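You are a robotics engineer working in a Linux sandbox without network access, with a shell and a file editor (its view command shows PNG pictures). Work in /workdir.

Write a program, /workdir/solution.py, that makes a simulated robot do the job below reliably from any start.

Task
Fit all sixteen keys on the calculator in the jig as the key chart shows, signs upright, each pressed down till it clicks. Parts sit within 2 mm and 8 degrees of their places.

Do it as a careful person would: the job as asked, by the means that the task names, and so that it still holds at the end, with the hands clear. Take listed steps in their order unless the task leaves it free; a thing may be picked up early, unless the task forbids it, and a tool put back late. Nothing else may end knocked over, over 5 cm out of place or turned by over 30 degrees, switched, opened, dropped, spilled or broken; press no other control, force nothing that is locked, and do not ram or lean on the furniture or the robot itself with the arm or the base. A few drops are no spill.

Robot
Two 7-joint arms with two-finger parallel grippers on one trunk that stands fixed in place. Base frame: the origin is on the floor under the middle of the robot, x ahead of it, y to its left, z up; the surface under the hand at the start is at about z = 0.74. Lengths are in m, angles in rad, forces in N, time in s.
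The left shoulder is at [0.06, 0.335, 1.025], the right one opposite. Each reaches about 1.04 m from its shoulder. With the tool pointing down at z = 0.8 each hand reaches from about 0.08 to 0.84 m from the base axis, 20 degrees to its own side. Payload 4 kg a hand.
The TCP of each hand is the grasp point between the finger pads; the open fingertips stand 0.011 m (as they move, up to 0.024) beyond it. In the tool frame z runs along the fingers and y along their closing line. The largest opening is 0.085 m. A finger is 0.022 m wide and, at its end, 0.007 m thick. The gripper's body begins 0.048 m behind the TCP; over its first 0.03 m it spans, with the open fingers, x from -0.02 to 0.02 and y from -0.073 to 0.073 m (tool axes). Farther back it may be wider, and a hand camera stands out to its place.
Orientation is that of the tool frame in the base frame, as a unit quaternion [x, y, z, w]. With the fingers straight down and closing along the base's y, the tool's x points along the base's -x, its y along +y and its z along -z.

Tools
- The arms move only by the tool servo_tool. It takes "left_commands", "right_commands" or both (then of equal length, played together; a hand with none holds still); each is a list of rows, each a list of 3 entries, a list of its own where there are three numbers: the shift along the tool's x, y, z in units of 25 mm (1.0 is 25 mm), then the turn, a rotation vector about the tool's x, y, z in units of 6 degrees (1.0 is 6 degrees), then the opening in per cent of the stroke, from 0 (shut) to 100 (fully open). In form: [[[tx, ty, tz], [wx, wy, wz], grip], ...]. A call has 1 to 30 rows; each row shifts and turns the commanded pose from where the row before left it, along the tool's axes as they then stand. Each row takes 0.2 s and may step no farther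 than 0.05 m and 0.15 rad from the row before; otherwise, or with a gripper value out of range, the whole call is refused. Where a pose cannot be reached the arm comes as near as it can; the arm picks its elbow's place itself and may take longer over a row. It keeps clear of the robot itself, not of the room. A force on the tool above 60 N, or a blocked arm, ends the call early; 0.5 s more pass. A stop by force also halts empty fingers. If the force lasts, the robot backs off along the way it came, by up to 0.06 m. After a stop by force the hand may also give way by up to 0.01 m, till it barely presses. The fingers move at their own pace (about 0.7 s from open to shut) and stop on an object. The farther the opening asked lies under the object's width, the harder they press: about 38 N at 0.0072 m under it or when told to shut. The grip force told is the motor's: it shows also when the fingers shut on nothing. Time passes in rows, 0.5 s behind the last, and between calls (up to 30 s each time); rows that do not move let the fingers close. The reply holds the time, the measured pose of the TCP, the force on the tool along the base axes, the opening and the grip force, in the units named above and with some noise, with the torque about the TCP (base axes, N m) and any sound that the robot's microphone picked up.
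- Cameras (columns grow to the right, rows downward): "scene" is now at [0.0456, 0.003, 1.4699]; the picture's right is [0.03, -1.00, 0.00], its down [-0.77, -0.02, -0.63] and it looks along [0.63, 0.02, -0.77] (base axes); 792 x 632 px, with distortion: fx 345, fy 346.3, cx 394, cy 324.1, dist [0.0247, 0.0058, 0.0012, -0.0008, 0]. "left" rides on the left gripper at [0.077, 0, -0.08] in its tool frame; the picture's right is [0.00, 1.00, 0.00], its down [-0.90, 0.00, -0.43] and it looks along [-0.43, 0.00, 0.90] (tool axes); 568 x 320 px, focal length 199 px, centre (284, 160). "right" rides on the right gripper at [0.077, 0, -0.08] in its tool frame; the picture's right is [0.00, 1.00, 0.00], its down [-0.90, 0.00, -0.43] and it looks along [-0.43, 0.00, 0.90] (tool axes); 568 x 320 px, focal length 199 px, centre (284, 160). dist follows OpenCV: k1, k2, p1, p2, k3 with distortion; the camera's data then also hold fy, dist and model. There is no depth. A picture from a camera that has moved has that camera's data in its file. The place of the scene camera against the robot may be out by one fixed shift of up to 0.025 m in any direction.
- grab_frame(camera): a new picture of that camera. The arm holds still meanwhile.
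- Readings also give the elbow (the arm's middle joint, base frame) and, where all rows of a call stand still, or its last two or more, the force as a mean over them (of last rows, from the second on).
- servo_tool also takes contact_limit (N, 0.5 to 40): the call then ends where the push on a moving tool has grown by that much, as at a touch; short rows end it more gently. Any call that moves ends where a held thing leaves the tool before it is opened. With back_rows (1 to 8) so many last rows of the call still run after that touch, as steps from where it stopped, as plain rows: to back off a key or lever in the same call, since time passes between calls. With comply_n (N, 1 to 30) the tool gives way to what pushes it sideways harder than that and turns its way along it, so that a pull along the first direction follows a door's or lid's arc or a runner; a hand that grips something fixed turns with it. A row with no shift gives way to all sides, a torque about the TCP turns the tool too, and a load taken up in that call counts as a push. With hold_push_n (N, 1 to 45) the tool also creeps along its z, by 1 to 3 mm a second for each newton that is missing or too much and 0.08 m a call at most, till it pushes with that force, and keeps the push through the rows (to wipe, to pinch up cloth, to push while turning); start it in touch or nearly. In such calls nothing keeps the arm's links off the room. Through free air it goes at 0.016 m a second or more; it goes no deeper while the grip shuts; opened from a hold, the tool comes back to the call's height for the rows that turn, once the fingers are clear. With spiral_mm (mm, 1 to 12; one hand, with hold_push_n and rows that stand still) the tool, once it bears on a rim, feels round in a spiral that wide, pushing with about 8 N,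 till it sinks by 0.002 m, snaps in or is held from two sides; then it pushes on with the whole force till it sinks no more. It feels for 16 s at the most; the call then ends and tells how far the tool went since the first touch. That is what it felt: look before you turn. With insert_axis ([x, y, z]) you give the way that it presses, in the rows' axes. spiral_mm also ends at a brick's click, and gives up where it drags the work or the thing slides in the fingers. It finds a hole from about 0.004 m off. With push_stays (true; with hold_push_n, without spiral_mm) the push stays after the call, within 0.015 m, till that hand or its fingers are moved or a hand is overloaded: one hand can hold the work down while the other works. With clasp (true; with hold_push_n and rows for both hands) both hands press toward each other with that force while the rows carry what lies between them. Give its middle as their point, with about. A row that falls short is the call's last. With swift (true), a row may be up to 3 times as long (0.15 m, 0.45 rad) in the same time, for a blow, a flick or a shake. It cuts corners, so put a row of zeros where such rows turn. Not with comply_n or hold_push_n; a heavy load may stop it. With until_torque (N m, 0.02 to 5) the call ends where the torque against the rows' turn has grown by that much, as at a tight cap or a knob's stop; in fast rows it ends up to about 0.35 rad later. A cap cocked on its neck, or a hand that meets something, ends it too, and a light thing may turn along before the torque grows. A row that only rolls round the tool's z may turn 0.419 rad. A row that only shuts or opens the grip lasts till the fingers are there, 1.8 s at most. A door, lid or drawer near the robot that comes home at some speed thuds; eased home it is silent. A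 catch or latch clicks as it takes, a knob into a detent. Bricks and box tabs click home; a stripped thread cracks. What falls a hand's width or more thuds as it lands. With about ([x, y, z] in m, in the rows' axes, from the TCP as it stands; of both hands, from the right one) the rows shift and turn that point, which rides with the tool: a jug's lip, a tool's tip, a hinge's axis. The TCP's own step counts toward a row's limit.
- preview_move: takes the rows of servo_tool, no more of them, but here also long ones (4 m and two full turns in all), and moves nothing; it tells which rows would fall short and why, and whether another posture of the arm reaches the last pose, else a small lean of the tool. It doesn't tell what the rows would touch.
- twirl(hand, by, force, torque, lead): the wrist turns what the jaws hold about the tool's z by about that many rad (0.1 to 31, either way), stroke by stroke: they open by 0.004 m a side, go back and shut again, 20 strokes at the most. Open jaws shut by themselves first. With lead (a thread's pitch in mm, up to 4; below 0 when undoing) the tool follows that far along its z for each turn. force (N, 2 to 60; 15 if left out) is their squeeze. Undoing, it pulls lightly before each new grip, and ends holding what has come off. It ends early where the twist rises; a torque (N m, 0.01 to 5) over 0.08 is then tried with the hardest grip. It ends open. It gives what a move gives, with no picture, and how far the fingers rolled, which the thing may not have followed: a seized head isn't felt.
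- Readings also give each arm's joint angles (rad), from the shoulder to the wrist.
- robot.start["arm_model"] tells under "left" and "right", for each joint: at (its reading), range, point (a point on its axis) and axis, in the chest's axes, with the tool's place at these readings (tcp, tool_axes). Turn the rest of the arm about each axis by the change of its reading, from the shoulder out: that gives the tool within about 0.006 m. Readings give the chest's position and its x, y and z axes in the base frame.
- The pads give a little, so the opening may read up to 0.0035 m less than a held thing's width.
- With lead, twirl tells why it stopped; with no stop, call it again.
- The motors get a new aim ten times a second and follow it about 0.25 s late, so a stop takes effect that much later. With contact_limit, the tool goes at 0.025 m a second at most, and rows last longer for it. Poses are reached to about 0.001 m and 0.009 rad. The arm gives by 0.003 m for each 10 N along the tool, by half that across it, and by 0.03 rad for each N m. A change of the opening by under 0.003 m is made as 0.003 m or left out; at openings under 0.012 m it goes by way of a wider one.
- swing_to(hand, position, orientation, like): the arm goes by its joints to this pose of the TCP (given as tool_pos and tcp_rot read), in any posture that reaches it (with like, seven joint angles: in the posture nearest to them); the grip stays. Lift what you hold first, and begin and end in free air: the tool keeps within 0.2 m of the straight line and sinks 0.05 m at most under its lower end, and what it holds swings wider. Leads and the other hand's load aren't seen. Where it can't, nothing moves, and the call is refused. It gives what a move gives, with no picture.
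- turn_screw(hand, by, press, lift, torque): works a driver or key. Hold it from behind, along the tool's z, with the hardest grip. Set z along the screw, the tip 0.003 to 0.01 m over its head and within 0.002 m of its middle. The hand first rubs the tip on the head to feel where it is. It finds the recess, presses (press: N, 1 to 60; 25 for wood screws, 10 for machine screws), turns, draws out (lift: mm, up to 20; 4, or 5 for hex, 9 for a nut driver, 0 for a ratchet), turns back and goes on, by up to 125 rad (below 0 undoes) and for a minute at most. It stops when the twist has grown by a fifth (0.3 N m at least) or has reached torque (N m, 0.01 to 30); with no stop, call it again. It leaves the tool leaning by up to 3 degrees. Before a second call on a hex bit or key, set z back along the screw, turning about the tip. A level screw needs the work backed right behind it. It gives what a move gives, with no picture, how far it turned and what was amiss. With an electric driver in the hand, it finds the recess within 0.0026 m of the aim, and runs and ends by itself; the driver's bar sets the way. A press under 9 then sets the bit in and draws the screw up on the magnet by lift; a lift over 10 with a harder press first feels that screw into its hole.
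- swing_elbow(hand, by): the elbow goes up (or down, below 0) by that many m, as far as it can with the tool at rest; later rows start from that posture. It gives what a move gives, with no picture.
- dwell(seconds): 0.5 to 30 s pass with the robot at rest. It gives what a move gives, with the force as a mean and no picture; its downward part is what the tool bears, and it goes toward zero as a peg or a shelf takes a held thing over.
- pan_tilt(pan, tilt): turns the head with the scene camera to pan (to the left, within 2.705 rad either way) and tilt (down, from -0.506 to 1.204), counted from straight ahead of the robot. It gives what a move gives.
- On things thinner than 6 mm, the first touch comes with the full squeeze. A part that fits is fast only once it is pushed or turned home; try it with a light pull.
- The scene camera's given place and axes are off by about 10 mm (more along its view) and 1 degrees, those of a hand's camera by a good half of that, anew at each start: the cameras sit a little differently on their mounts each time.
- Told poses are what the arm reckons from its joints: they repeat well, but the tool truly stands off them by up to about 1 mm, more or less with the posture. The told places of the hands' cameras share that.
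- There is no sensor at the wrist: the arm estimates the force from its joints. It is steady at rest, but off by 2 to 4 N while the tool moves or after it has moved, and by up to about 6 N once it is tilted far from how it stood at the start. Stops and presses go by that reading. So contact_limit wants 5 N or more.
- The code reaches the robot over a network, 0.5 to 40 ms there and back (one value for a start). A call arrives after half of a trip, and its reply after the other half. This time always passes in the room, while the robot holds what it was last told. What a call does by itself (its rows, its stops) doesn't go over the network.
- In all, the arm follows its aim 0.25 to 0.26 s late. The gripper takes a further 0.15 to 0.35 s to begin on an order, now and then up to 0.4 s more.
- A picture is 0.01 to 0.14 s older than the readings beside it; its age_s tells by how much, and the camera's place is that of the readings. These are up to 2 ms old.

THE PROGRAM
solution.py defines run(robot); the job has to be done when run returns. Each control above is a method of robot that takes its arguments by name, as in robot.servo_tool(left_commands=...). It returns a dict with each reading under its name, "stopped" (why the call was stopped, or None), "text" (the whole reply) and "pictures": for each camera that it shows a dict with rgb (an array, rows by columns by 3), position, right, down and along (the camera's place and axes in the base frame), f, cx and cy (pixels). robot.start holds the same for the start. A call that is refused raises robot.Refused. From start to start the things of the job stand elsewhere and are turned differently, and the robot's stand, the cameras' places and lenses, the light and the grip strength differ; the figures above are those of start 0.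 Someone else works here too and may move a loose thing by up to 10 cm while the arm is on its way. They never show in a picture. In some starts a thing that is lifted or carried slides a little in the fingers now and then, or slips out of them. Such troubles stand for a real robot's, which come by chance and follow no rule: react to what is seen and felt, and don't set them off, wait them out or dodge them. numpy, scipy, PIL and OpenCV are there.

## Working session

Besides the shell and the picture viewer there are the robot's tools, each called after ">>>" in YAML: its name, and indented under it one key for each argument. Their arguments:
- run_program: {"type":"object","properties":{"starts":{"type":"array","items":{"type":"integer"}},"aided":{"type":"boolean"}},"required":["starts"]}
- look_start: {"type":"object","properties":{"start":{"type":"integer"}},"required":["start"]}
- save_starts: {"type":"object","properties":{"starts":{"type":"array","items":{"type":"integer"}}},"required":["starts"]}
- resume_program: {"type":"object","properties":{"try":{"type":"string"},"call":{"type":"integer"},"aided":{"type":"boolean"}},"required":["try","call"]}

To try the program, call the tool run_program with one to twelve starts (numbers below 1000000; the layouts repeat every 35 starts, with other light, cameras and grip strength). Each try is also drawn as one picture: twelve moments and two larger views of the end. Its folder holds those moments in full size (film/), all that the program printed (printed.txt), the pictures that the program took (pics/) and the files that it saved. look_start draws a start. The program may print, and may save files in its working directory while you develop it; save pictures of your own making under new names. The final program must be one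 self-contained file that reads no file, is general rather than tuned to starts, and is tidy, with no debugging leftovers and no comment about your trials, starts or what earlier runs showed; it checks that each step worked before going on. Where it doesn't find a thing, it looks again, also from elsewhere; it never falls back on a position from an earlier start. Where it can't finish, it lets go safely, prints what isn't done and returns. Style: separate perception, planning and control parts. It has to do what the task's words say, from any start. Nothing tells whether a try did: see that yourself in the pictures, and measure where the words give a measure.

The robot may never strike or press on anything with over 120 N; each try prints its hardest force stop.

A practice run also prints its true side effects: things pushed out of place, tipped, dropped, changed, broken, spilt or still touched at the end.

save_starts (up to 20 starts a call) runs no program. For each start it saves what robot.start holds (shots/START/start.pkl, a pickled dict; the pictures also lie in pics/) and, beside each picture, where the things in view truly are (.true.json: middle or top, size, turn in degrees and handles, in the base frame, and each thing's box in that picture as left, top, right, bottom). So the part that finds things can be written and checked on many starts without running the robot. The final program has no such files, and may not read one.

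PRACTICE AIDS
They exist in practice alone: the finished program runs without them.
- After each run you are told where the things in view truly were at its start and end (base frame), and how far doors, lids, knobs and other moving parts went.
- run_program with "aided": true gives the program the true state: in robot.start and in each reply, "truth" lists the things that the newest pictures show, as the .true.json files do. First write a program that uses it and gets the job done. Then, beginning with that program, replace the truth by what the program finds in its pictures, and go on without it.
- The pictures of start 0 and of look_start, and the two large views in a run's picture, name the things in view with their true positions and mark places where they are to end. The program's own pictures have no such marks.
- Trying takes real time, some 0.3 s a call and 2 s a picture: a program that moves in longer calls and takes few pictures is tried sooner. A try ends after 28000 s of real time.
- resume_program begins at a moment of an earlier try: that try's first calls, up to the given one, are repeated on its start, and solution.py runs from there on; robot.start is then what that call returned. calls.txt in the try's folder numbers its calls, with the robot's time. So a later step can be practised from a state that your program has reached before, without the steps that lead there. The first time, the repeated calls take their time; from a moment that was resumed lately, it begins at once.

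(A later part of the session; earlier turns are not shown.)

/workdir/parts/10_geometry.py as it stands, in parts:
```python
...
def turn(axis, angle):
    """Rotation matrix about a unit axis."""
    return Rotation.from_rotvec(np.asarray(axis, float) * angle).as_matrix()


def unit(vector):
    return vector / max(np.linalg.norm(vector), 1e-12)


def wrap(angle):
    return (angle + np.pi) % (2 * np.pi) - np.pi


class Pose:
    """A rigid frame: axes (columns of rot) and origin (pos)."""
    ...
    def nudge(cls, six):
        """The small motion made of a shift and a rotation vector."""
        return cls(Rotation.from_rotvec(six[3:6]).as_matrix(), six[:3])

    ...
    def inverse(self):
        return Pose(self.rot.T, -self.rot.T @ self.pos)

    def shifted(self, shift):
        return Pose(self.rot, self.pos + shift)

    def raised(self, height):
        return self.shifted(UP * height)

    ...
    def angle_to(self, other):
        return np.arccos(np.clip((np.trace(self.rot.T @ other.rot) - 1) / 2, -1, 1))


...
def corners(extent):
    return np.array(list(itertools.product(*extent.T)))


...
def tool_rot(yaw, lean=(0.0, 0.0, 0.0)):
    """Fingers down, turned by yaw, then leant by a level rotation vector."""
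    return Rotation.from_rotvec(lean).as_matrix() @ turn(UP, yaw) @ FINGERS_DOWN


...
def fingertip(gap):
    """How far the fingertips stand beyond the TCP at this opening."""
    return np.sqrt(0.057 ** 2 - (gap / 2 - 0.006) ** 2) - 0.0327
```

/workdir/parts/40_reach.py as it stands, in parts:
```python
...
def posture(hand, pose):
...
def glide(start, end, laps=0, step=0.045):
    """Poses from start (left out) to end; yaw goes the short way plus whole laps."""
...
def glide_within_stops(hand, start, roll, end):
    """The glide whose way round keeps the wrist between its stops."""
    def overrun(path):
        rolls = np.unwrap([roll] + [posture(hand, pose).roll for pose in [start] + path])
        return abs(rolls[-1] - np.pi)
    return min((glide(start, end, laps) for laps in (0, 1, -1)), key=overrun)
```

View /workdir/v/a.png

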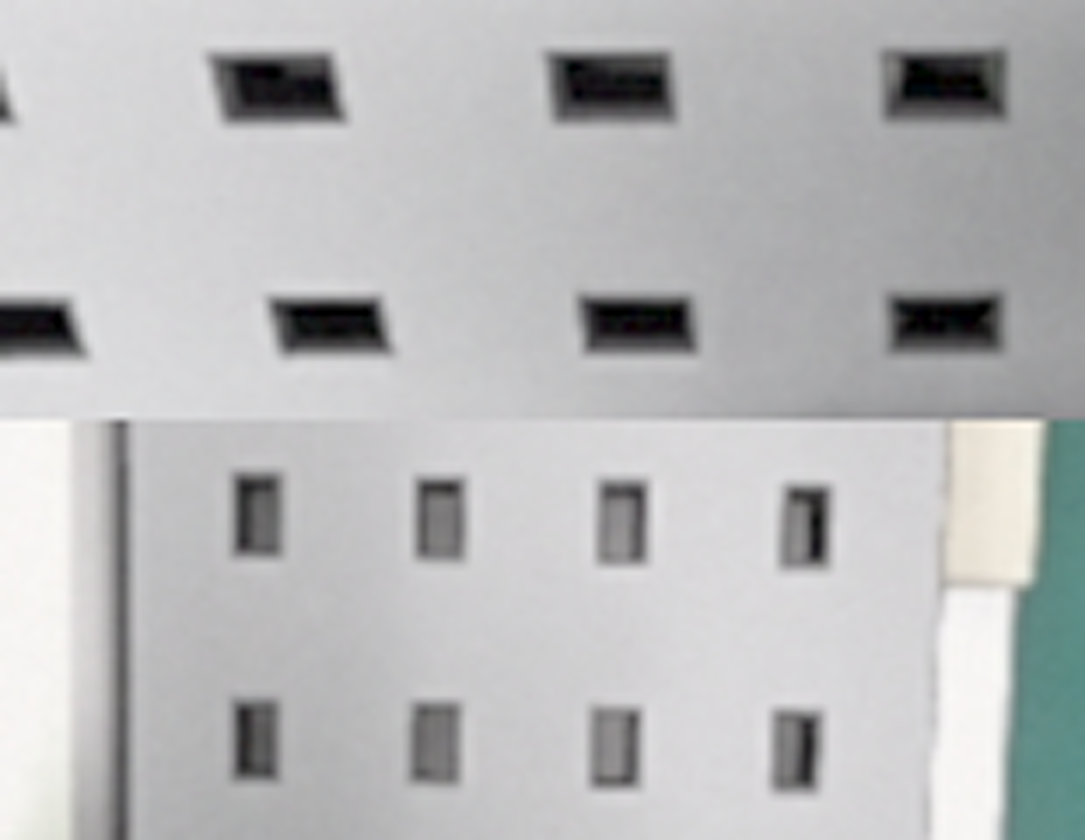

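```bash
cd /workdir; cat > parts/15_things.py <<'EOF'

# A key, in its own frame: origin at the middle of the sign's face, x to the
# sign's right, y to the sign's top, z out of the face.
CAP = box(-11, 11, -8.5, 8.5, -10, 0)
STEM = box(-4, 4, -2.5, 2.5, -20, -10)
KEY_MIDDLE = np.array([0, 0, -7 * MM])
KEY_CORNERS = np.vstack([corners(CAP), corners(STEM)])
KEY_HEIGHT, STEM_LENGTH = 20 * MM, 10 * MM

# The calculator in its jig: origin on the bench under the middle of the
# sockets, x to the right along the rows, y towards the display.
BENCH_HEIGHT_GUESS = 0.74
DECK_HEIGHT = 26 * MM
SOCKET_RIM = np.array([9.8, 6.4]) * MM
CELLS = list(itertools.product(range(4), range(4)))
JIG_PLATE = box(-84, 84, -66, 114, 0, 5.5)
DECK = box(-61, 61, -50, 50, 0, 26)
JIG_BOXES = [JIG_PLATE, DECK, box(-61, 61, 50, 75, 0, 34), box(-61, 61, 75, 100, 0, 40)] + [
    box(x0, x1, y0, y1, 0, 22) for x0, x1, y0, y1 in (
        (-73, -33, -62, -50), (33, 73, -62, -50), (-73, -61, -62, -20), (61, 73, -62, -20),
        (-73, -33, 100, 112), (33, 73, 100, 112), (-73, -61, 70, 112), (61, 73, 70, 112))]


def socket(cell):
    """The mouth of the socket in this row (0 at the display) and column (0 at the left)."""
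    row, column = cell
    return np.array([(column - 1.5) * 27 * MM, (1.5 - row) * 22 * MM, DECK_HEIGHT])


def seat(cell):
    """The pose of a key that is pressed home there."""
    return Pose(pos=socket(cell) + UP * (KEY_HEIGHT - STEM_LENGTH))

EOF
cat > parts/20_view.py <<'EOF'

# =============================================================================
# Perception: pictures
# =============================================================================

def sample(image, pixels):
    """Interpolated values of an image at (..., 2) pixel positions."""
    flat = np.asarray(pixels, np.float32).reshape(-1, 2)
    padded = np.zeros((-(-len(flat) // 512) * 512, 2), np.float32)
    padded[:len(flat)] = flat
    values = cv2.remap(image, padded.reshape(-1, 512, 2), None, cv2.INTER_LINEAR, borderMode=cv2.BORDER_REPLICATE)
    channels = image.shape[2:]
    return values.reshape((-1,) + channels)[:len(flat)].reshape(pixels.shape[:-1] + channels)


def finger_boxes(gap):
    """Pads, their backs and the knuckles at this opening, in the tool frame."""
    half, tip = gap / 2 / MM, fingertip(gap) / MM
    one = [(11, half, half + 7.5, tip - 38, tip), (11, half + 7, half + 15, tip - 45, tip - 9),
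           (19, half - 2, half + 32, tip - 75, tip - 37)]
    return [box(-x, x, *sorted((side * y0, side * y1)), z0, z1) for x, y0, y1, z0, z1 in one for side in (1, -1)]


class Camera:
    """A hand's camera; its mount is corrected once it has seen the calculator."""

    def __init__(self, hand):
        self.hand = hand
        self.mount = CAMERA_MOUNT


class View:
    """One picture, with the pose of the tool that took it."""

    def __init__(self, camera, picture, tool, gap):
        self.camera, self.tool, self.gap = camera, tool, gap
        self.rgb = np.asarray(picture["rgb"], np.float32)
        self.grey = self.rgb.mean(axis=2)
        self.focal = picture["f"]
        self.centre = np.array([picture["cx"], picture["cy"]]) - 0.5
        self.cache = {}

    @property
    def eye(self):
        return self.tool @ self.camera.mount

    def project(self, points, eye=None):
        local = (eye or self.eye).inverse()(points)
        return local[..., :2] / np.maximum(local[..., 2:], 1e-3) * self.focal + self.centre

    def rays(self, pixels):
        flat = (np.asarray(pixels, float) - self.centre) / self.focal
        return np.concatenate([flat, np.ones_like(flat[..., :1])], axis=-1) @ self.eye.rot.T

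    def on_level(self, pixels, height):
        """Where the rays through these pixels meet a level plane."""
        rays, origin = self.rays(pixels), self.eye.pos
        return origin + rays * (height - origin[2]) / np.minimum(rays[..., 2:], -1e-3)

    def pixel_size(self, point):
        return self.eye.inverse()(point)[..., 2] / self.focal

    def outline(self, points, mask, value=1):
        """Draw the convex hull of points in space into a mask."""
        if self.eye.inverse()(points)[:, 2].min() > 0.004:
            hull = cv2.convexHull(np.round(self.project(points) * 8).astype(np.int32))
            cv2.fillConvexPoly(mask, hull, value, shift=3)

    def cached(self, name, make):
        key = (name, id(self.camera.mount))
        if key not in self.cache:
            self.cache[key] = make()
        return self.cache[key]

    @property
    def clear(self):
        """1 where the picture shows the room, 0 on the hand's own fingers and at its rim."""
        def make():
            mask = np.zeros(self.grey.shape, np.uint8)
            for extent in finger_boxes(self.gap):
                self.outline(self.tool(corners(extent)), mask)
            for side in (1, -1):
                knuckle = corners(finger_boxes(self.gap)[4 if side > 0 else 5])
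                self.outline(self.tool(np.vstack([knuckle, corners(box(-20, 20, 0, 75 * side, -70, -48))])), mask)
            mask[[0, -1], :] = mask[:, [0, -1]] = 1
            return 1.0 - cv2.dilate(mask, np.ones((3, 3), np.uint8)).astype(np.float32)
        return self.cached("clear", make)

    def shows(self, points):
        return sample(self.clear, self.project(points)) > 0.9

    @property
    def bench(self):
        """From 0 to 1: how much each pixel has the bench's blue-green colour."""
        def make():
            red, green, blue = np.moveaxis(cv2.GaussianBlur(self.rgb, (0, 0), 0.6), 2, 0)
            level = green + 6
            return (np.clip(((green - red) / level - 0.10) / 0.16, 0, 1)
                    * np.clip((1.22 - blue / level) / 0.2, 0, 1)).astype(np.float32)
        return self.cached("bench", make)

    def rectify(self, frame, size, step, image=None):
        """The plane z = 0 of a frame as a picture (y upward), size (x, y) about its origin."""
        return sample(self.rgb if image is None else image, self.project(frame(plane_grid(size, step))))


def plane_grid(size, step):
    columns, rows = (np.arange(round(length / step)) - (round(length / step) - 1) / 2 for length in size)
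    x, y = np.meshgrid(columns * step, -rows * step)
    return np.stack([x, y, np.zeros_like(x)], axis=-1)


@dataclass
class Edges:
    """Points on the edges of a thing, each with the edge's direction and a direction across it."""
    points: np.ndarray
    along: np.ndarray
    outward: np.ndarray

    @classmethod
    def rectangle(cls, middle, size, spacing, margin=0.6 * MM):
        """The rim of a level rectangle."""
        parts = []
        for axis, sign in itertools.product((0, 1), (1, -1)):
            along, outward = np.eye(3)[1 - axis], np.eye(3)[axis] * sign
            half = size[1 - axis] / 2 - margin
            steps = np.linspace(-half, half, max(2, round(2 * half / spacing) + 1))[:, None]
            parts.append(cls(middle + outward * size[axis] / 2 + steps * along,
                             np.tile(along, (len(steps), 1)), np.tile(outward, (len(steps), 1))))
        return cls.join(parts)

    @classmethod
    def join(cls, parts):
        return cls(*(np.vstack([getattr(part, name) for part in parts]) for name in ("points", "along", "outward")))

    def __getitem__(self, chosen):
        return Edges(self.points[chosen], self.along[chosen], self.outward[chosen])

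    def in_view(self, view, pose):
        """Pixel positions and outward unit normals."""
        pixels = view.project(pose(self.points))
        along = view.project(pose(self.points + self.along * MM)) - pixels
        outward = view.project(pose(self.points + self.outward * MM)) - pixels
        normals = along[:, ::-1] * (1, -1) / (np.linalg.norm(along, axis=1, keepdims=True) + 1e-9)
        return pixels, normals * np.where((normals * outward).sum(axis=1) < 0, -1, 1)[:, None]


def find_edges(image, pixels, normals, reach, polarity=0):
    """Seek the steepest step within reach along each normal: its pixel position and its slope.

    With polarity 1 the image has to get brighter along the normal, with -1 darker.
    """
    offsets = np.arange(-reach - 0.75, reach + 0.76, 0.5)
    across = normals[:, ::-1] * (1, -1)
    line = pixels[:, None] + offsets[None, :, None] * normals[:, None]
    profile = sum(sample(image, line + side * across[:, None]) for side in (-0.7, 0, 0.7)) / 3
    slope = profile[:, 2:] - profile[:, :-2]
    slope = np.linalg.norm(slope, axis=2) if slope.ndim == 3 else polarity * slope if polarity else abs(slope)
    offsets = offsets[1:-1]
    near = np.exp(-0.5 * (offsets / (1.2 * reach)) ** 2)
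    peaks = (slope[:, 1:-1] >= slope[:, :-2]) & (slope[:, 1:-1] >= slope[:, 2:])
    best = np.argmax(slope[:, 1:-1] * near[1:-1] * peaks, axis=1) + 1
    rows = np.arange(len(pixels))
    before, top, after = (slope[rows, best + k] for k in (-1, 0, 1))
    shift = offsets[best] + 0.5 * np.clip(0.5 * (after - before) / np.maximum(2 * top - before - after, 1e-6), -1, 1)
    return pixels + shift[:, None] * normals, np.maximum(top, 0) * peaks[rows, best - 1]

EOF
cat > parts/22_calc.py <<'EOF'

# =============================================================================
# Perception: the calculator
# =============================================================================

def dark_spots(view, height):
    """Middles of the socket-sized dark spots, as points on a level plane."""
    light = cv2.morphologyEx(view.grey, cv2.MORPH_CLOSE, np.ones((19, 19), np.uint8))
    dark = ((view.grey < 0.68 * light) & (light > 45)).astype(np.uint8)
    _, _, stats, middles = cv2.connectedComponentsWithStats(dark)
    points = view.on_level(middles[1:], height)
    area = stats[1:, cv2.CC_STAT_AREA] * view.pixel_size(points) ** 2
    return points[(area > 12 * MM ** 2) & (area < 130 * MM ** 2) & view.shows(points)]


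def find_calculator(view, bench):
    """The calculator's frame from its grid of empty sockets, or None."""
    spots = dark_spots(view, bench + DECK_HEIGHT)[:, :2]
    grid = np.array([socket(cell)[:2] for cell in CELLS])
    best, best_count = None, 11
    for a, b in itertools.permutations(range(len(spots)), 2):
        step = spots[b] - spots[a]
        if abs(np.linalg.norm(step) - 81 * MM) > 6 * MM:
            continue
        rot = turn(UP, np.arctan2(step[1], step[0]))[:2, :2]
        for row in range(4):
            guess = (grid - grid[4 * row] - (40.5 * MM, 0)) @ rot.T + (spots[a] + spots[b]) / 2
            misses = np.linalg.norm(guess[:, None] - spots[None], axis=2)
            hit = misses.min(axis=1) < 4.5 * MM
            if hit.sum() > best_count:
                best, best_count = (grid[hit], spots[misses.argmin(axis=1)[hit]]), hit.sum()
    if best is None:
        return None
    model, seen = (points[:, 0] + 1j * points[:, 1] for points in best)
    yaw = np.angle(np.vdot(model - model.mean(), seen - seen.mean()))
    origin = seen.mean() - model.mean() * np.exp(1j * yaw)

    def bench_under_display(frame):
        patch = plane_grid((0.1, 0.02), 0.005) + (0, 0.09, DECK_HEIGHT)
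        return sample(view.bench, view.project(frame(patch))).mean()
    return min((Pose.flat(origin.real, origin.imag, bench, yaw + flip) for flip in (0, np.pi)),
               key=bench_under_display)


def socket_rims(view, frame, cells, reach):
    """The rims of these empty sockets as measured: points on the calculator, pixels and normals."""
    rims = Edges.join([Edges.rectangle(socket(cell), SOCKET_RIM, 2 * MM, 1.6 * MM) for cell in cells])
    rims = rims[view.shows(frame(rims.points + rims.outward * 2 * MM))]
    if len(rims.points) == 0:
        return rims.points, np.zeros((0, 2)), np.zeros((0, 2))
    pixels, normals = rims.in_view(view, frame)
    found, slope = find_edges(view.grey, pixels, normals, reach, polarity=1)
    sharp = slope > 0.1 * sample(view.grey, found + 2 * normals)
    return rims.points[sharp], found[sharp], normals[sharp]


def calibrate(camera, views, bench):
    """Correct the camera's mount from views of the empty sockets; the calculator's frame, or None."""
    sightings = [(view, find_calculator(view, bench)) for view in views]
    sightings = [(view, frame) for view, frame in sightings if frame is not None]
    if len(sightings) < 4:
        return None
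    first, grid = sightings[0][1], np.array([socket(cell) for cell in CELLS])
    spread = np.array([6 * MM] * 3 + [0.012] * 3)

    def unpack(x):
        return CAMERA_MOUNT @ Pose.nudge(x), Pose.flat(*(first.pos + (x[6], x[7], 0)), first.yaw + x[8])

    def solve(x, measured):
        def misfit(x):
            mount, frame = unpack(x)
            errors = [((view.project(frame(points), view.tool @ mount) - pixels) * normals).sum(axis=1)
                      for view, points, pixels, normals in measured]
            return np.concatenate(errors + [x[:6] / spread])
        return least_squares(misfit, x, loss="soft_l1", f_scale=0.7, x_scale=0.01)

    def middles(view, frame):
        if np.cos(frame.yaw - first.yaw) < 0:
            frame = frame @ Pose.flat(0, 0, 0, np.pi)
        return view, np.repeat(grid, 2, 0), np.repeat(view.project(frame(grid)), 2, 0), np.tile(np.eye(2), (16, 1))
    fit = solve(np.zeros(9), [middles(*sighting) for sighting in sightings])
    for reach in (2.5, 1.5):
        camera.mount, frame = unpack(fit.x)
        fit = solve(fit.x, [(view, *socket_rims(view, frame, CELLS, reach)) for view, _ in sightings])
    camera.mount, frame = unpack(fit.x)
    camera.residual = np.median(abs(fit.fun)), fit.x  #DEV
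    return frame if np.median(abs(fit.fun)) < 0.8 else None

EOF
cat > parts/60_arm.py <<'EOF'

# =============================================================================
# Control: one arm
# =============================================================================

class Arm:
    """An arm with its gripper and camera. Keeps track of the commanded pose."""

    def __init__(self, robot, hand):
        self.robot, self.hand = robot, hand
        self.camera = Camera(hand)
        self.reading = robot.start
        self.aim = self.pose
        self.opening = STROKE
        self.heard = []
        self.camera_offsets = []

    def read(self, name):
        return self.reading[f"{self.hand}_{name}"]

    @property
    def pose(self):
        return Pose(Rotation.from_quat(self.read("tcp_rot")).as_matrix(), self.read("tool_pos"))

    @property
    def gap(self):
        return self.read("finger_gap")

    @property
    def force(self):
        return np.array(self.read("force"))

    @property
    def roll(self):
        return np.pi - SIDE[self.hand] * self.read("joint angles")[6]

    def rows(self, path, start=None):
        rows, last = [], start or self.aim
        for pose in path:
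            step = last.inverse() @ pose
            spin = Rotation.from_matrix(step.rot).as_rotvec(degrees=True)
            rows.append([(step.pos / 0.025).tolist(), (spin / 6).tolist(), 100 * self.opening / STROKE])
            last = pose
        return rows

    def note(self, reply):
        self.reading = reply
        if reply.get("heard"):
            self.heard.append(str(reply["heard"]))

    def follow(self, path, settle=0, **options):
        """Run along these poses; whether the arm got through without a stop."""
        path = list(path) + [path[-1]] * settle
        for first in range(0, len(path), 30):
            part = path[first:first + 30]
            self.note(self.robot.servo_tool(**{f"{self.hand}_commands": self.rows(part)}, **options))
            self.aim = part[-1]
            if self.reading["stopped"]:
                log("stopped", self.hand, self.reading["stopped"], self.force)  #DEV
                self.aim = self.pose
                return False
        return True

    def path_to(self, *poses, step=0.045):
        """A path through these poses that keeps the wrist between its stops."""
        path, last, roll = [], self.aim, self.roll
        for pose in poses:
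            if last.angle_to(pose) < 0.1:
                path += glide(last, pose, step=step)
            else:
                leg = glide_within_stops(self.hand, last, roll, pose)
                roll = np.unwrap([roll] + [posture(self.hand, p).roll for p in [last] + leg])[-1]
                path += leg
            last = pose
        return path

    def move(self, *poses, step=0.045, settle=0, **options):
        return self.follow(self.path_to(*poses, step=step), settle, **options)

    def grip(self, opening):
        self.opening = opening
        self.follow([self.aim], settle=1)

    def look(self):
        """A new picture. The camera's told place is finer than the tool's, but stands off it by a fixed shift."""
        picture = self.robot.grab_frame(camera=self.hand)["pictures"][self.hand]
        axes = np.array([picture["right"], picture["down"], picture["along"]]).T
        tool = Pose(Rotation.from_matrix(axes).as_matrix(), picture["position"]) @ CAMERA_MOUNT.inverse()
        self.camera_offsets.append(tool.pos - self.pose.pos)
        view = View(self.camera, picture, tool.shifted(-np.median(self.camera_offsets, axis=0)), self.gap)
        record(view, self)  #DEV
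        return view

EOF
cat > parts/05_dev.py <<'EOF'
import pickle, time, zlib  #DEV
np.set_printoptions(precision=4, suppress=True, linewidth=200)  #DEV
VIEWS = []  #DEV
TAG = ['']  #DEV
def log(*a):  #DEV
    print(*a, flush=True)  #DEV
def record(view, arm):  #DEV
    VIEWS.append(dict(tag=TAG[0], hand=arm.hand, rot=view.tool.rot, pos=view.tool.pos, gap=view.gap, f=view.focal, t=arm.reading['t'], mount=(arm.camera.mount.rot, arm.camera.mount.pos), q=arm.read('joint angles'), truth=arm.reading.get('truth')))  #DEV
    pickle.dump(VIEWS, open('views.pkl', 'wb'))  #DEV
EOF
cat > dev/collect1.py <<'EOF'
def view_from(hand, target, yaw, dist, lean=(0,0,0), off=0.0):
    rot=tool_rot(yaw,lean); eye=Pose(rot)@CAMERA_MOUNT
    d=eye.rot@unit(np.array([0,off,1.0]))
    return Pose(rot,target-d*dist-eye.pos)
def leaned(hand, make, target):
    out=unit((target-SHOULDERS[hand])*[1,1,0])
    for a in np.radians([0,5,10,15,20,25,30]):
        p=make(np.cross(out,UP)*a)
        if posture(hand,p).feasible: return p
    return None
def run(robot):
    arms={h:Arm(robot,h) for h in HANDS}
    def rep(a,tag): log(tag,a.hand,a.reading['t'],(a.pose.pos-a.aim.pos)*1000,round(np.degrees(a.pose.angle_to(a.aim)),1),a.read('joint angles'),'roll %.2f %.2f'%(a.roll,posture(a.hand,a.aim).roll))
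    def park(a):
        a.move(a.aim.raised(max(0,0.93-a.aim.pos[2])),Pose(tool_rot(-SIDE[a.hand]*-1.2),(0.36,0.45*SIDE[a.hand],0.98))); rep(a,'park')
    for a in arms.values():
        park(a)
        if a.read('joint angles')[1]<0:
            try:
                a.note(robot.swing_to(hand=a.hand,position=a.aim.pos.tolist(),orientation=Rotation.from_matrix(a.aim.rot).as_quat().tolist(),like=posture(a.hand,a.aim).joints)); rep(a,'swing')
            except robot.Refused as e: log('refused',e)
    a=arms['left']; TAG[0]='lookout'
    a.move(Pose(tool_rot(0),(0.56,0.03,0.96))); rep(a,'lookout')
    v=a.look(); C=find_calculator(v,0.74); log('calc',C.pos,C.yaw)
    fwd=C.yaw+np.pi/2
    for h in HANDS:
        a=arms[h]; s=SIDE[h]; TAG[0]='cal'; V=[]
        mid=C((0,0,DECK_HEIGHT))
        az=np.arctan2(*(mid-SHOULDERS[h])[1::-1])
        a.move(Pose(tool_rot(az+s*0.5),(0.55,0.05*s,0.93)))
        for yaw,dist,side in [(0.45,0.22,0),(0.45,0.16,0.03),(1.5,0.16,-0.03),(2.5,0.165,0.03),(3.5,0.165,0),(4.7,0.16,0)]:
            tg=mid+turn(UP,az+s*yaw)@[0,side,0]
            p=leaned(h,lambda l:view_from(h,tg,az+s*yaw,dist,l),tg)
            if p is None: log('no pose',yaw); continue
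            a.move(p); rep(a,'cal'); V.append(a.look())
        F=calibrate(a.camera,V,0.74); log('calibrated',F.pos,F.yaw,a.camera.residual)
        a.move(a.aim.raised(0.07)); TAG[0]='survey'
        a.opening=0.0
        for X,Y in [(0.0,0.09),(0.0,0.27),(-0.13,0.27),(-0.13,0.09),(-0.27,0.09),(-0.27,0.27)]:
            tg=C((-s*Y,X+0.11,0))
            az=np.arctan2(*(tg-SHOULDERS[h])[1::-1])
            yaw=fwd if s*wrap(fwd-az)>0.25 else az+s*0.25
            p=leaned(h,lambda l:view_from(h,tg,yaw,0.26,l),tg)
            if p is None: log('no pose',X,Y); continue
            a.move(p); rep(a,'survey'); a.look()
        TAG[0]='chart'
        tg=C((-s*0.03,0.2,0.08)); az=np.arctan2(*(tg-SHOULDERS[h])[1::-1])
        yaw=fwd if s*wrap(fwd-az)>0.25 else az+s*0.25
        p=view_from(h,tg,yaw,0.27,np.cross(turn(UP,yaw)@[1,0,0],UP)*0.5,-0.1)
        log(posture(h,p)); a.move(p); rep(a,'chart'); a.look()
        if h=='left':
            log(robot.preview_move(left_commands=a.rows(glide(a.aim,a.aim.shifted([0.0,-0.5,0]),step=0.1))))
            log(robot.preview_move(left_commands=a.rows(glide(a.aim,a.aim.shifted([0.0,0.05,0]),step=0.1))))
        a.opening=STROKE
        park(a)
EOF
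cat > dev/build.sh <<'EOF'
#!/bin/bash
# build.sh            -> development build with #DEV lines
# build.sh final      -> clean build
# build.sh file.py    -> parts (without the job) + that file
cd /workdir
if [ "$1" = final ]; then cat parts/*.py | grep -v '#DEV' > solution.py
elif [ -n "$1" ]; then cat $(ls parts/*.py | grep -v '/9') $1 > solution.py
else cat parts/*.py > solution.py; fi
python3 -m py_compile solution.py
EOF
chmod +x dev/build.sh; dev/build.sh dev/collect1.py
```

```text
(no output)
```

>>> run_program:
  starts: [4,12,24]

```text
start 4: the program ran to its end; ended at 91 s after 66 calls; force stops 0; side effects: none; picture: runs/009_start4/film.png
truly, at the start (base frame, m): seven key middle [0.439, 0.112, 0.75], turned -121.0 degrees; eight key middle [0.409, 0.216, 0.75], turned 118.0 degrees; nine key middle [0.696, 0.138, 0.75], turned 180.0 degrees; divide key middle [0.521, 0.091, 0.75], turned -116.0 degrees; four key middle [0.729, 0.337, 0.75], turned 37.0 degrees; five key middle [0.46, -0.038, 0.75], turned 89.0 degrees; six key middle [0.528, -0.053, 0.75], turned 49.0 degrees; times key middle [0.753, 0.123, 0.75], turned -70.0 degrees; one key middle [0.45, 0.044, 0.75], turned -86.0 degrees; two key middle [0.589, 0.357, 0.75], turned 9.0 degrees; three key middle [0.55, 0.298, 0.751], turned -77.0 degrees; minus key middle [0.746, -0.022, 0.75], turned 107.0 degrees; clear key middle [0.417, -0.072, 0.75], turned 27.0 degrees; zero key middle [0.677, 0.313, 0.75], turned 19.0 degrees; equals key middle [0.742, 0.254, 0.75], turned 45.0 degrees; plus key middle [0.503, -0.19, 0.75], turned 175.0 degrees
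truly, at the end (base frame, m): seven key middle [0.439, 0.112, 0.75], turned -121.0 degrees; eight key middle [0.409, 0.216, 0.75], turned 118.0 degrees; nine key middle [0.696, 0.138, 0.75], turned 180.0 degrees; divide key middle [0.521, 0.091, 0.75], turned -116.0 degrees; four key middle [0.729, 0.337, 0.75], turned 37.0 degrees; five key middle [0.46, -0.038, 0.75], turned 89.0 degrees; six key middle [0.528, -0.053, 0.75], turned 49.0 degrees; times key middle [0.753, 0.123, 0.75], turned -70.0 degrees; one key middle [0.45, 0.044, 0.75], turned -86.0 degrees; two key middle [0.589, 0.357, 0.75], turned 9.0 degrees; three key middle [0.55, 0.298, 0.751], turned -77.0 degrees; minus key middle [0.746, -0.022, 0.75], turned 107.0 degrees; clear key middle [0.417, -0.072, 0.75], turned 27.0 degrees; zero key middle [0.677, 0.313, 0.75], turned 19.0 degrees; equals key middle [0.742, 0.254, 0.75], turned 45.0 degrees; plus key middle [0.503, -0.19, 0.75], turned 175.0 degrees
); short by 0.046 m and 0.0 rad; no clear posture reaches the last pose from here)', 'left hand would fall short': 'row 3, 4, 5 (row 3: joint 4 at its end (1 is at the shoulder); short by 0.046 m and 0.0 rad; no clear posture reaches the last pose from here)', 'pictures': {}}
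{'stopped': None, 'text': 'every row is in reach', 'every row is in reach': '', 'pictures': {}}
park left 49.8 [ 1.2  0.2 -0.1] 0.2 [-0.394, 0.12, -0.012, 1.96, 0.002, 1.063, 2.325] roll 0.82 0.83
cal right 54.5 [-0.7296  0.1579 -0.8183] 0.2 [0.365, 1.045, -0.761, 0.876, 0.651, 1.41, 2.374] roll 5.52 5.82
cal right 55.5 [0.0762 0.2091 0.2503] 0.2 [0.45, 1.189, -0.726, 0.693, 0.672, 1.415, 2.412] roll 5.55 5.80
cal right 57.7 [ 0.1095 -0.7937  0.7503] 0.1 [0.358, 1.025, -0.576, 1.03, 0.52, 1.215, 1.377] roll 4.52 4.80
cal right 59.9 [-0.8731 -0.1539  0.1363] 0.2 [0.452, 1.094, -0.365, 0.764, 0.332, 1.319, 0.548] roll 3.69 3.82
cal right 62.1 [-0.2519 -1.3107  0.8363] 0.2 [0.548, 1.014, -0.164, 0.901, 0.147, 1.234, -0.426] roll 2.72 2.78
cal right 64.5 [-0.0804 -0.1789  0.4503] 0.2 [0.656, 1.028, 0.096, 0.871, -0.086, 1.243, -1.52] roll 1.62 1.57
calibrated [0.5977 0.0506 0.74  ] -1.5687090516549094 (np.float64(0.28594126847984747), array([ 0.0032, -0.0032, -0.0009, -0.0048,  0.0028, -0.0064, -0.0029,  0.0034,  0.0072]))
survey right 73.0 [-0.9628 -0.0974 -1.2307] 0.3 [0.288, 1.11, -0.602, 0.599, 0.529, 1.52, 2.532] roll 5.67 5.84
survey right 75.1 [-1.3234  2.1002 -0.5307] 0.1 [-0.072, 0.963, -0.651, 0.967, 0.534, 1.353, 2.597] roll 5.74 6.02
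survey right 76.3 [-1.3406  1.585   0.0693] 0.6 [-0.197, 0.7, -0.712, 1.548, 0.504, 1.075, 2.459] roll 5.60 6.02
survey right 78.5 [-0.063  -1.2424  0.4693] 0.3 [0.19, 0.834, -0.684, 1.265, 0.518, 1.218, 2.255] roll 5.40 5.74
survey right 80.7 [-0.4633  0.4324 -0.1307] 0.2 [0.215, 0.616, -0.737, 1.71, 0.476, 1.004, 2.019] roll 5.16 5.58
survey right 82.2 [-0.9165 -0.068  -0.1307] 0.2 [-0.312, 0.457, -0.819, 1.993, 0.431, 0.869, 2.403] roll 5.54 5.97
Posture(stretch=np.float64(0.6445365146747702), swing=np.float64(-0.352598523156867), bend=np.float64(0.9301554816878566), roll=np.float64(5.511142409406907), joints=[0.6176083853533039, 0.8076284988080261, 0.0, 1.0149694440249404, 0.352598523156867, 0.9301554816878566, 2.369549755817114])
chart right 85.4 [-0.3546 -0.6539 -0.3435] 0.2 [0.384, 0.862, -0.539, 1.016, 0.836, 1.054, 2.14] roll 5.28 5.51
park right 90.6 [-0.2  1.1 -0.6] 0.3 [-0.789, 0.143, -0.461, 1.951, 0.073, 1.066, 2.239] roll 5.38 5.45

start 12: the program ran to its end; ended at 86 s after 66 calls; force stops 0; side effects: none; picture: runs/009_start12/film.png
truly, at the start (base frame, m): seven key middle [0.691, 0.146, 0.749], turned -53.0 degrees; eight key middle [0.746, 0.143, 0.75], turned 44.0 degrees; nine key middle [0.595, 0.206, 0.749], turned 99.0 degrees; divide key middle [0.504, 0.03, 0.75], turned -111.0 degrees; four key middle [0.466, 0.155, 0.75], turned 19.0 degrees; five key middle [0.673, -0.218, 0.75], turned 129.0 degrees; six key middle [0.53, 0.133, 0.75], turned 146.0 degrees; times key middle [0.476, -0.094, 0.75], turned 11.0 degrees; one key middle [0.633, -0.047, 0.753], turned -174.0 degrees; two key middle [0.489, 0.204, 0.75], turned 37.0 degrees; three key middle [0.804, 0.318, 0.75], turned 0.0 degrees; minus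 key middle [0.548, 0.085, 0.75], turned -152.0 degrees; clear key middle [0.571, -0.212, 0.75], turned -99.0 degrees; zero key middle [0.462, 0.013, 0.75], turned 164.0 degrees; equals key middle [0.634, 0.329, 0.748], turned 176.0 degrees; plus key middle [0.796, -0.059, 0.75], turned -154.0 degrees
truly, at the end (base frame, m): seven key middle [0.691, 0.146, 0.749], turned -53.0 degrees; eight key middle [0.746, 0.143, 0.75], turned 44.0 degrees; nine key middle [0.595, 0.206, 0.749], turned 99.0 degrees; divide key middle [0.504, 0.03, 0.75], turned -111.0 degrees; four key middle [0.466, 0.155, 0.75], turned 19.0 degrees; five key middle [0.673, -0.218, 0.75], turned 129.0 degrees; six key middle [0.53, 0.133, 0.75], turned 146.0 degrees; times key middle [0.476, -0.094, 0.75], turned 11.0 degrees; one key middle [0.633, -0.047, 0.753], turned -174.0 degrees; two key middle [0.489, 0.204, 0.75], turned 37.0 degrees; three key middle [0.804, 0.318, 0.75], turned 0.0 degrees; minus key middle [0.548, 0.085, 0.75], turned -152.0 degrees; clear key middle [0.571, -0.212, 0.75], turned -99.0 degrees; zero key middle [0.462, 0.013, 0.75], turned 164.0 degrees; equals key middle [0.634, 0.329, 0.748], turned 176.0 degrees; plus key middle [0.796, -0.059, 0.75], turned -154.0 degrees
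der); short by 0.101 m and 0.0 rad; no clear posture reaches the last pose from here)', 'left hand would fall short': 'row 3, 4, 5 (row 3: joint 4 at its end (1 is at the shoulder); short by 0.101 m and 0.0 rad; no clear posture reaches the last pose from here)', 'pictures': {}}
{'stopped': None, 'text': 'every row is in reach', 'every row is in reach': '', 'pictures': {}}
park left 45.9 [0.5 0.2 0.7] 0.2 [-0.454, 0.117, -0.075, 1.962, 0.007, 1.061, 2.32] roll 0.82 0.83
cal right 50.7 [ 0.1326 -0.09   -0.1183] 0.3 [0.459, 1.138, -0.555, 0.545, 0.496, 1.529, 2.534] roll 5.68 5.82
cal right 51.6 [-0.8667 -0.3098  0.8646] 0.1 [0.471, 1.19, -0.543, 0.611, 0.518, 1.335, 2.494] roll 5.64 5.80
cal right 54.0 [-0.5189 -0.5793  0.3503] 0.4 [0.436, 1.103, -0.377, 0.766, 0.342, 1.312, 1.515] roll 4.66 4.80
cal right 56.4 [ 0.2733 -0.506   0.21  ] 0.4 [0.475, 1.127, -0.199, 0.663, 0.185, 1.281, 0.621] roll 3.76 3.82
cal right 58.5 [-0.4316 -0.5421 -0.0637] 0.4 [0.564, 1.162, -0.033, 0.56, 0.026, 1.419, -0.361] roll 2.78 2.78
cal right 60.9 [-0.6541 -0.6679  0.1503] 0.3 [0.614, 1.183, 0.143, 0.525, -0.134, 1.436, -1.525] roll 1.62 1.57
calibrated [0.648  0.0501 0.74  ] -1.574177054838982 (np.float64(0.3510286709212527), array([ 0.0102, -0.0036, -0.0038, -0.01  ,  0.0056,  0.0026, -0.003 ,  0.011 , -0.002 ]))
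survey right 71.0 [0.1589 0.2225 0.5593] 0.7 [0.328, 1.119, -0.368, 0.524, 0.332, 1.445, 2.646] roll 5.79 5.87
survey right 72.3 [-0.4221  0.4186  0.9693] 0.5 [0.073, 1.072, -0.367, 0.613, 0.316, 1.491, 2.784] roll 5.93 6.02
survey right 73.8 [0.2566 0.0463 0.8693] 0.2 [-0.024, 0.738, -0.422, 1.337, 0.305, 1.129, 2.665] roll 5.81 6.02
survey right 75.1 [0.3533 0.1107 0.7693] 0.3 [0.316, 0.883, -0.422, 1.044, 0.339, 1.279, 2.456] roll 5.60 5.79
survey right 76.7 [-0.1501 -1.013   0.8693] 0.2 [0.349, 0.621, -0.449, 1.573, 0.302, 1.016, 2.267] roll 5.41 5.65
survey right 78.8 [0.2947 0.4826 0.4693] 0.2 [-0.061, 0.471, -0.459, 1.838, 0.262, 0.894, 2.63] roll 5.77 6.01
Posture(stretch=np.float64(0.6856364845295168), swing=np.float64(-0.30409069305219405), bend=np.float64(1.046070114409549), roll=np.float64(5.613854202459305), joints=[0.5780338499350243, 0.9391728493097087, 0.0, 0.7461225273528708, 0.30409069305219405, 1.046070114409549, 2.472261548869512])
chart right 81.9 [ 0.266   0.0048 -0.0435] 0.2 [0.476, 0.953, -0.288, 0.749, 0.574, 1.086, 2.374] roll 5.52 5.61
park right 86.4 [ 0.9 -1.5  0.1] 0.3 [-0.475, 0.122, -0.096, 1.958, 0.014, 1.061, 2.318] roll 5.46 5.45

start 24: the program crashed; ended at 70 s after 49 calls; force stops 0; side effects: none; picture: runs/009_start24/film.png
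truly, at the start (base frame, m): seven key middle [0.372, 0.011, 0.75], turned -93.0 degrees; eight key middle [0.688, -0.07, 0.75], turned -60.0 degrees; nine key middle [0.417, 0.011, 0.75], turned -1.0 degrees; divide key middle [0.639, -0.367, 0.75], turned 11.0 degrees; four key middle [0.445, 0.105, 0.75], turned -89.0 degrees; five key middle [0.547, -0.147, 0.75], turned 11.0 degrees; six key middle [0.495, -0.149, 0.75], turned 104.0 degrees; times key middle [0.681, -0.331, 0.75], turned -164.0 degrees; one key middle [0.515, -0.389, 0.75], turned -142.0 degrees; two key middle [0.691, -0.02, 0.75], turned -115.0 degrees; three key middle [0.47, -0.012, 0.75], turned -130.0 degrees; minus key middle [0.374, -0.057, 0.75], turned -109.0 degrees; clear key middle [0.412, -0.038, 0.75], turned -89.0 degrees; zero key middle [0.509, 0.049, 0.75], turned 75.0 degrees; equals key middle [0.407, -0.147, 0.75], turned -89.0 degrees; plus key middle [0.341, -0.297, 0.75], turned -179.0 degrees
truly, at the end (base frame, m): seven key middle [0.372, 0.011, 0.75], turned -93.0 degrees; eight key middle [0.688, -0.07, 0.75], turned -60.0 degrees; nine key middle [0.417, 0.011, 0.75], turned -1.0 degrees; four key middle [0.445, 0.105, 0.75], turned -89.0 degrees; five key middle [0.547, -0.147, 0.75], turned 11.0 degrees; six key middle [0.495, -0.149, 0.75], turned 104.0 degrees; times key middle [0.681, -0.331, 0.75], turned -164.0 degrees; two key middle [0.691, -0.02, 0.75], turned -115.0 degrees; three key middle [0.47, -0.012, 0.75], turned -130.0 degrees; minus key middle [0.374, -0.057, 0.75], turned -109.0 degrees; clear key middle [0.412, -0.038, 0.75], turned -89.0 degrees; zero key middle [0.509, 0.049, 0.75], turned 75.0 degrees; equals key middle [0.407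, -0.147, 0.75], turned -89.0 degrees; plus key middle [0.341, -0.297, 0.75], turned -179.0 degrees; talking calculator middle [0.572, -0.05, 0.763], turned -90.0 degrees; black key tray middle [0.572, 0.125, 0.747], turned -90.0 degrees
43, 0.922, 2.756] roll 0.39 0.27
survey left 44.0 [0.9531 0.8411 1.4693] 0.4 [0.436, 0.646, -0.234, 1.464, 0.157, 1.049, 2.435] roll 0.71 0.59
survey left 46.1 [ 0.553  -0.1757  0.6693] 0.2 [0.578, 0.436, -0.26, 1.854, 0.138, 0.871, 2.238] roll 0.90 0.78
survey left 47.6 [0.8029 0.6244 0.8693] 0.4 [0.119, 0.246, -0.257, 2.149, 0.08, 0.756, 2.714] roll 0.43 0.36
Posture(stretch=np.float64(0.6038803109752513), swing=np.float64(0.40595458755361347), bend=np.float64(0.8516327537644366), roll=np.float64(0.8819018299153696), joints=[0.6692016301465068, 0.6987286267313144, 0.0, 1.2283812275499684, 0.40595458755361347, 0.8516327537644366, 2.2596908236744238])
chart left 50.7 [ 0.0936 -0.3265  1.2565] 0.3 [0.635, 0.695, -0.049, 1.23, 0.445, 0.864, 2.243] roll 0.90 0.88
{'stopped': None, 'text': 'left hand would fall short: row 3, 4, 5 (row 3: joint 4 at its end (1 is at the shoulder); short by 0.097 m and 0.0 rad; no clear posture reaches the last pose from here)', 'left hand would fall short': 'row 3, 4, 5 (row 3: joint 4 at its end (1 is at the shoulder); short by 0.097 m and 0.0 rad; no clear posture reaches the last pose from here)', 'pictures': {}}
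{'stopped': None, 'text': 'every row is in reach', 'every row is in reach': '', 'pictures': {}}
park left 55.5 [ 1.6 -0.6  1.6] 0.4 [-0.192, 0.113, 0.213, 1.963, -0.031, 1.068, 2.367] roll 0.77 0.83
cal right 60.5 [ 0.6624 -0.0107 -0.6183] 0.4 [0.33, 0.749, -0.384, 1.347, 0.288, 1.103, 2.473] roll 5.61 5.82
cal right 61.4 [1.0141 0.797  0.1503] 0.3 [0.386, 0.89, -0.363, 1.244, 0.319, 1.066, 2.443] roll 5.58 5.79
cal right 63.5 [0.1035 0.3137 0.0503] 0.1 [0.433, 0.759, -0.126, 1.473, 0.106, 0.92, 1.59] roll 4.73 4.80
cal right 65.6 [0.5328 0.078  0.1363] 0.4 [0.55, 0.833, 0.141, 1.288, -0.127, 1.031, 0.791] roll 3.93 3.83
cal right 67.8 [0.2674 0.2511 0.8363] 0.4 [0.747, 0.808, 0.401, 1.391, -0.346, 1.009, -0.096] roll 3.05 2.78
cal right 70.1 [ 0.3858 -0.508  -0.4497] 0.4 [0.899, 0.883, 0.689, 1.381, -0.593, 1.086, -1.136] roll 2.01 1.57
Traceback (most recent call last):
  File "solution.py", line 605, in run
    F=calibrate(a.camera,V,0.74); log('calibrated',F.pos,F.yaw,a.camera.residual)
                                                   ^^^^^
AttributeError: 'NoneType' object has no attribute 'pos'
```

```bash
cd /workdir; ls runs; cut -c1-330 runs/009_start4/printed.txt
```

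```text
003_start4
004_start12
005_start12
006_start12
007_start12
008_start12
009_start12
009_start24
009_start4
park left 2.6 [-1.2 -0.2 -0.9] 0.1 [1.637, -0.71, 1.382, 1.997, 0.714, 1.368, 1.456] roll 1.69 0.83
swing left 8.4 [ 0.1 -0.3  0.5] 0.2 [-0.367, 0.113, 0.019, 1.967, -0.002, 1.059, 2.328] roll 0.81 0.83
park right 10.9 [-0.1 -0.5 -1. ] 0.5 [-0.906, 0.161, -0.586, 1.948, 0.096, 1.066, 2.215] roll 5.36 5.45
lookout left 13.7 [ 0.1 -0.2 -0.1] 0.3 [0.356, 0.757, -0.401, 1.068, 0.279, 1.367, 2.431] roll 0.71 0.55
calc [0.6004 0.0474 0.74  ] -1.5688341242603256
cal left 15.5 [ 0.6987 -0.1364 -0.5183] 0.2 [0.307, 0.85, -0.398, 1.143, 0.318, 1.208, 2.485] roll 0.66 0.46
cal left 16.6 [-0.4538  0.0926 -0.2497] 0.1 [0.262, 0.93, -0.363, 1.159, 0.325, 1.108, 2.545] roll 0.60 0.40
cal left 18.8 [-0.0682 -0.1624  0.0503] 0.4 [0.419, 0.991, -0.131, 0.965, 0.119, 1.197, 1.593] roll 1.55 1.49
cal left 21.0 [ 0.119  -0.0336  0.7363] 0.2 [0.569, 0.845, 0.11, 1.258, -0.096, 1.04, 0.684] roll 2.46 2.53
cal left 23.2 [-0.4041 -0.6368  0.9363] 0.3 [0.656, 0.899, 0.365, 1.182, -0.319, 1.115, -0.152] roll 3.29 3.50
cal left 25.6 [-0.158  -0.0644  0.3503] 0.3 [0.775, 0.96, 0.62, 1.161, -0.539, 1.18, -1.237] roll 4.38 4.71
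calibrated [0.598  0.0502 0.74  ] -1.5759487532189016 (np.float64(0.4333991232325286), array([ 0.0011, -0.0025,  0.0045, -0.0019,  0.0063,  0.0058, -0.0021,  0.0025, -0.0058]))
survey left 34.2 [-0.1096 -0.5971  0.3693] 0.3 [0.202, 0.949, -0.269, 0.86, 0.22, 1.351, 2.73] roll 0.41 0.31
survey left 35.6 [-0.6208 -1.1553  0.4693] 0.3 [-0.063, 0.862, -0.215, 1.031, 0.168, 1.258, 2.793] roll 0.35 0.26
survey left 37.2 [-0.5668 -0.1433 -0.1307] 0.3 [-0.168, 0.593, -0.326, 1.593, 0.218, 0.99, 2.702] roll 0.44 0.27
survey left 38.6 [-0.0098 -0.142  -0.4307] 0.3 [0.162, 0.675, -0.368, 1.45, 0.264, 1.066, 2.552] roll 0.59 0.39
survey left 40.0 [-0.6101  0.2327 -0.3307] 0.3 [0.188, 0.431, -0.433, 1.901, 0.237, 0.855, 2.395] roll 0.75 0.52
survey left 41.4 [-0.5717  0.5829  0.2693] 0.4 [-0.232, 0.321, -0.351, 2.053, 0.147, 0.785, 2.735] roll 0.41 0.27
Posture(stretch=np.float64(0.5979365301476277), swing=np.float64(0.32219159144142073), bend=np.float64(0.7762441154764921), roll=np.float64(0.6633894117231351), joints=[0.47910790628720246, 0.6838162046668858, 0.0, 1.256909854063773, 0.32219159144142073, 0.7762441154764921, 2.478203241866658])
chart left 44.5 [-0.1368  0.9463 -0.2435] 0.2 [0.346, 0.693, -0.225, 1.26, 0.518, 0.812, 2.365] roll 0.78 0.66
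{'stopped': None, 'text': 'left hand would fall short: row 3, 4, 5 (row 3: joint 4 at its end (1 is at the shoulder); short by 0.046 m and 0.0 rad; no clear posture reaches the last pose from here)', 'left hand would fall short': 'row 3, 4, 5 (row 3: joint 4 at its end (1 is at the shoulder); short by 0.046 m and 0.0 rad; no cle
{'stopped': None, 'text': 'every row is in reach', 'every row is in reach': '', 'pictures': {}}
park left 49.8 [ 1.2  0.2 -0.1] 0.2 [-0.394, 0.12, -0.012, 1.96, 0.002, 1.063, 2.325] roll 0.82 0.83
cal right 54.5 [-0.7296  0.1579 -0.8183] 0.2 [0.365, 1.045, -0.761, 0.876, 0.651, 1.41, 2.374] roll 5.52 5.82
cal right 55.5 [0.0762 0.2091 0.2503] 0.2 [0.45, 1.189, -0.726, 0.693, 0.672, 1.415, 2.412] roll 5.55 5.80
cal right 57.7 [ 0.1095 -0.7937  0.7503] 0.1 [0.358, 1.025, -0.576, 1.03, 0.52, 1.215, 1.377] roll 4.52 4.80
cal right 59.9 [-0.8731 -0.1539  0.1363] 0.2 [0.452, 1.094, -0.365, 0.764, 0.332, 1.319, 0.548] roll 3.69 3.82
cal right 62.1 [-0.2519 -1.3107  0.8363] 0.2 [0.548, 1.014, -0.164, 0.901, 0.147, 1.234, -0.426] roll 2.72 2.78
cal right 64.5 [-0.0804 -0.1789  0.4503] 0.2 [0.656, 1.028, 0.096, 0.871, -0.086, 1.243, -1.52] roll 1.62 1.57
calibrated [0.5977 0.0506 0.74  ] -1.5687090516549094 (np.float64(0.28594126847984747), array([ 0.0032, -0.0032, -0.0009, -0.0048,  0.0028, -0.0064, -0.0029,  0.0034,  0.0072]))
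survey right 73.0 [-0.9628 -0.0974 -1.2307] 0.3 [0.288, 1.11, -0.602, 0.599, 0.529, 1.52, 2.532] roll 5.67 5.84
survey right 75.1 [-1.3234  2.1002 -0.5307] 0.1 [-0.072, 0.963, -0.651, 0.967, 0.534, 1.353, 2.597] roll 5.74 6.02
survey right 76.3 [-1.3406  1.585   0.0693] 0.6 [-0.197, 0.7, -0.712, 1.548, 0.504, 1.075, 2.459] roll 5.60 6.02
survey right 78.5 [-0.063  -1.2424  0.4693] 0.3 [0.19, 0.834, -0.684, 1.265, 0.518, 1.218, 2.255] roll 5.40 5.74
survey right 80.7 [-0.4633  0.4324 -0.1307] 0.2 [0.215, 0.616, -0.737, 1.71, 0.476, 1.004, 2.019] roll 5.16 5.58
survey right 82.2 [-0.9165 -0.068  -0.1307] 0.2 [-0.312, 0.457, -0.819, 1.993, 0.431, 0.869, 2.403] roll 5.54 5.97
Posture(stretch=np.float64(0.6445365146747702), swing=np.float64(-0.352598523156867), bend=np.float64(0.9301554816878566), roll=np.float64(5.511142409406907), joints=[0.6176083853533039, 0.8076284988080261, 0.0, 1.0149694440249404, 0.352598523156867, 0.9301554816878566, 2.369549755817114])
chart right 85.4 [-0.3546 -0.6539 -0.3435] 0.2 [0.384, 0.862, -0.539, 1.016, 0.836, 1.054, 2.14] roll 5.28 5.51
park right 90.6 [-0.2  1.1 -0.6] 0.3 [-0.789, 0.143, -0.461, 1.951, 0.073, 1.066, 2.239] roll 5.38 5.45
```

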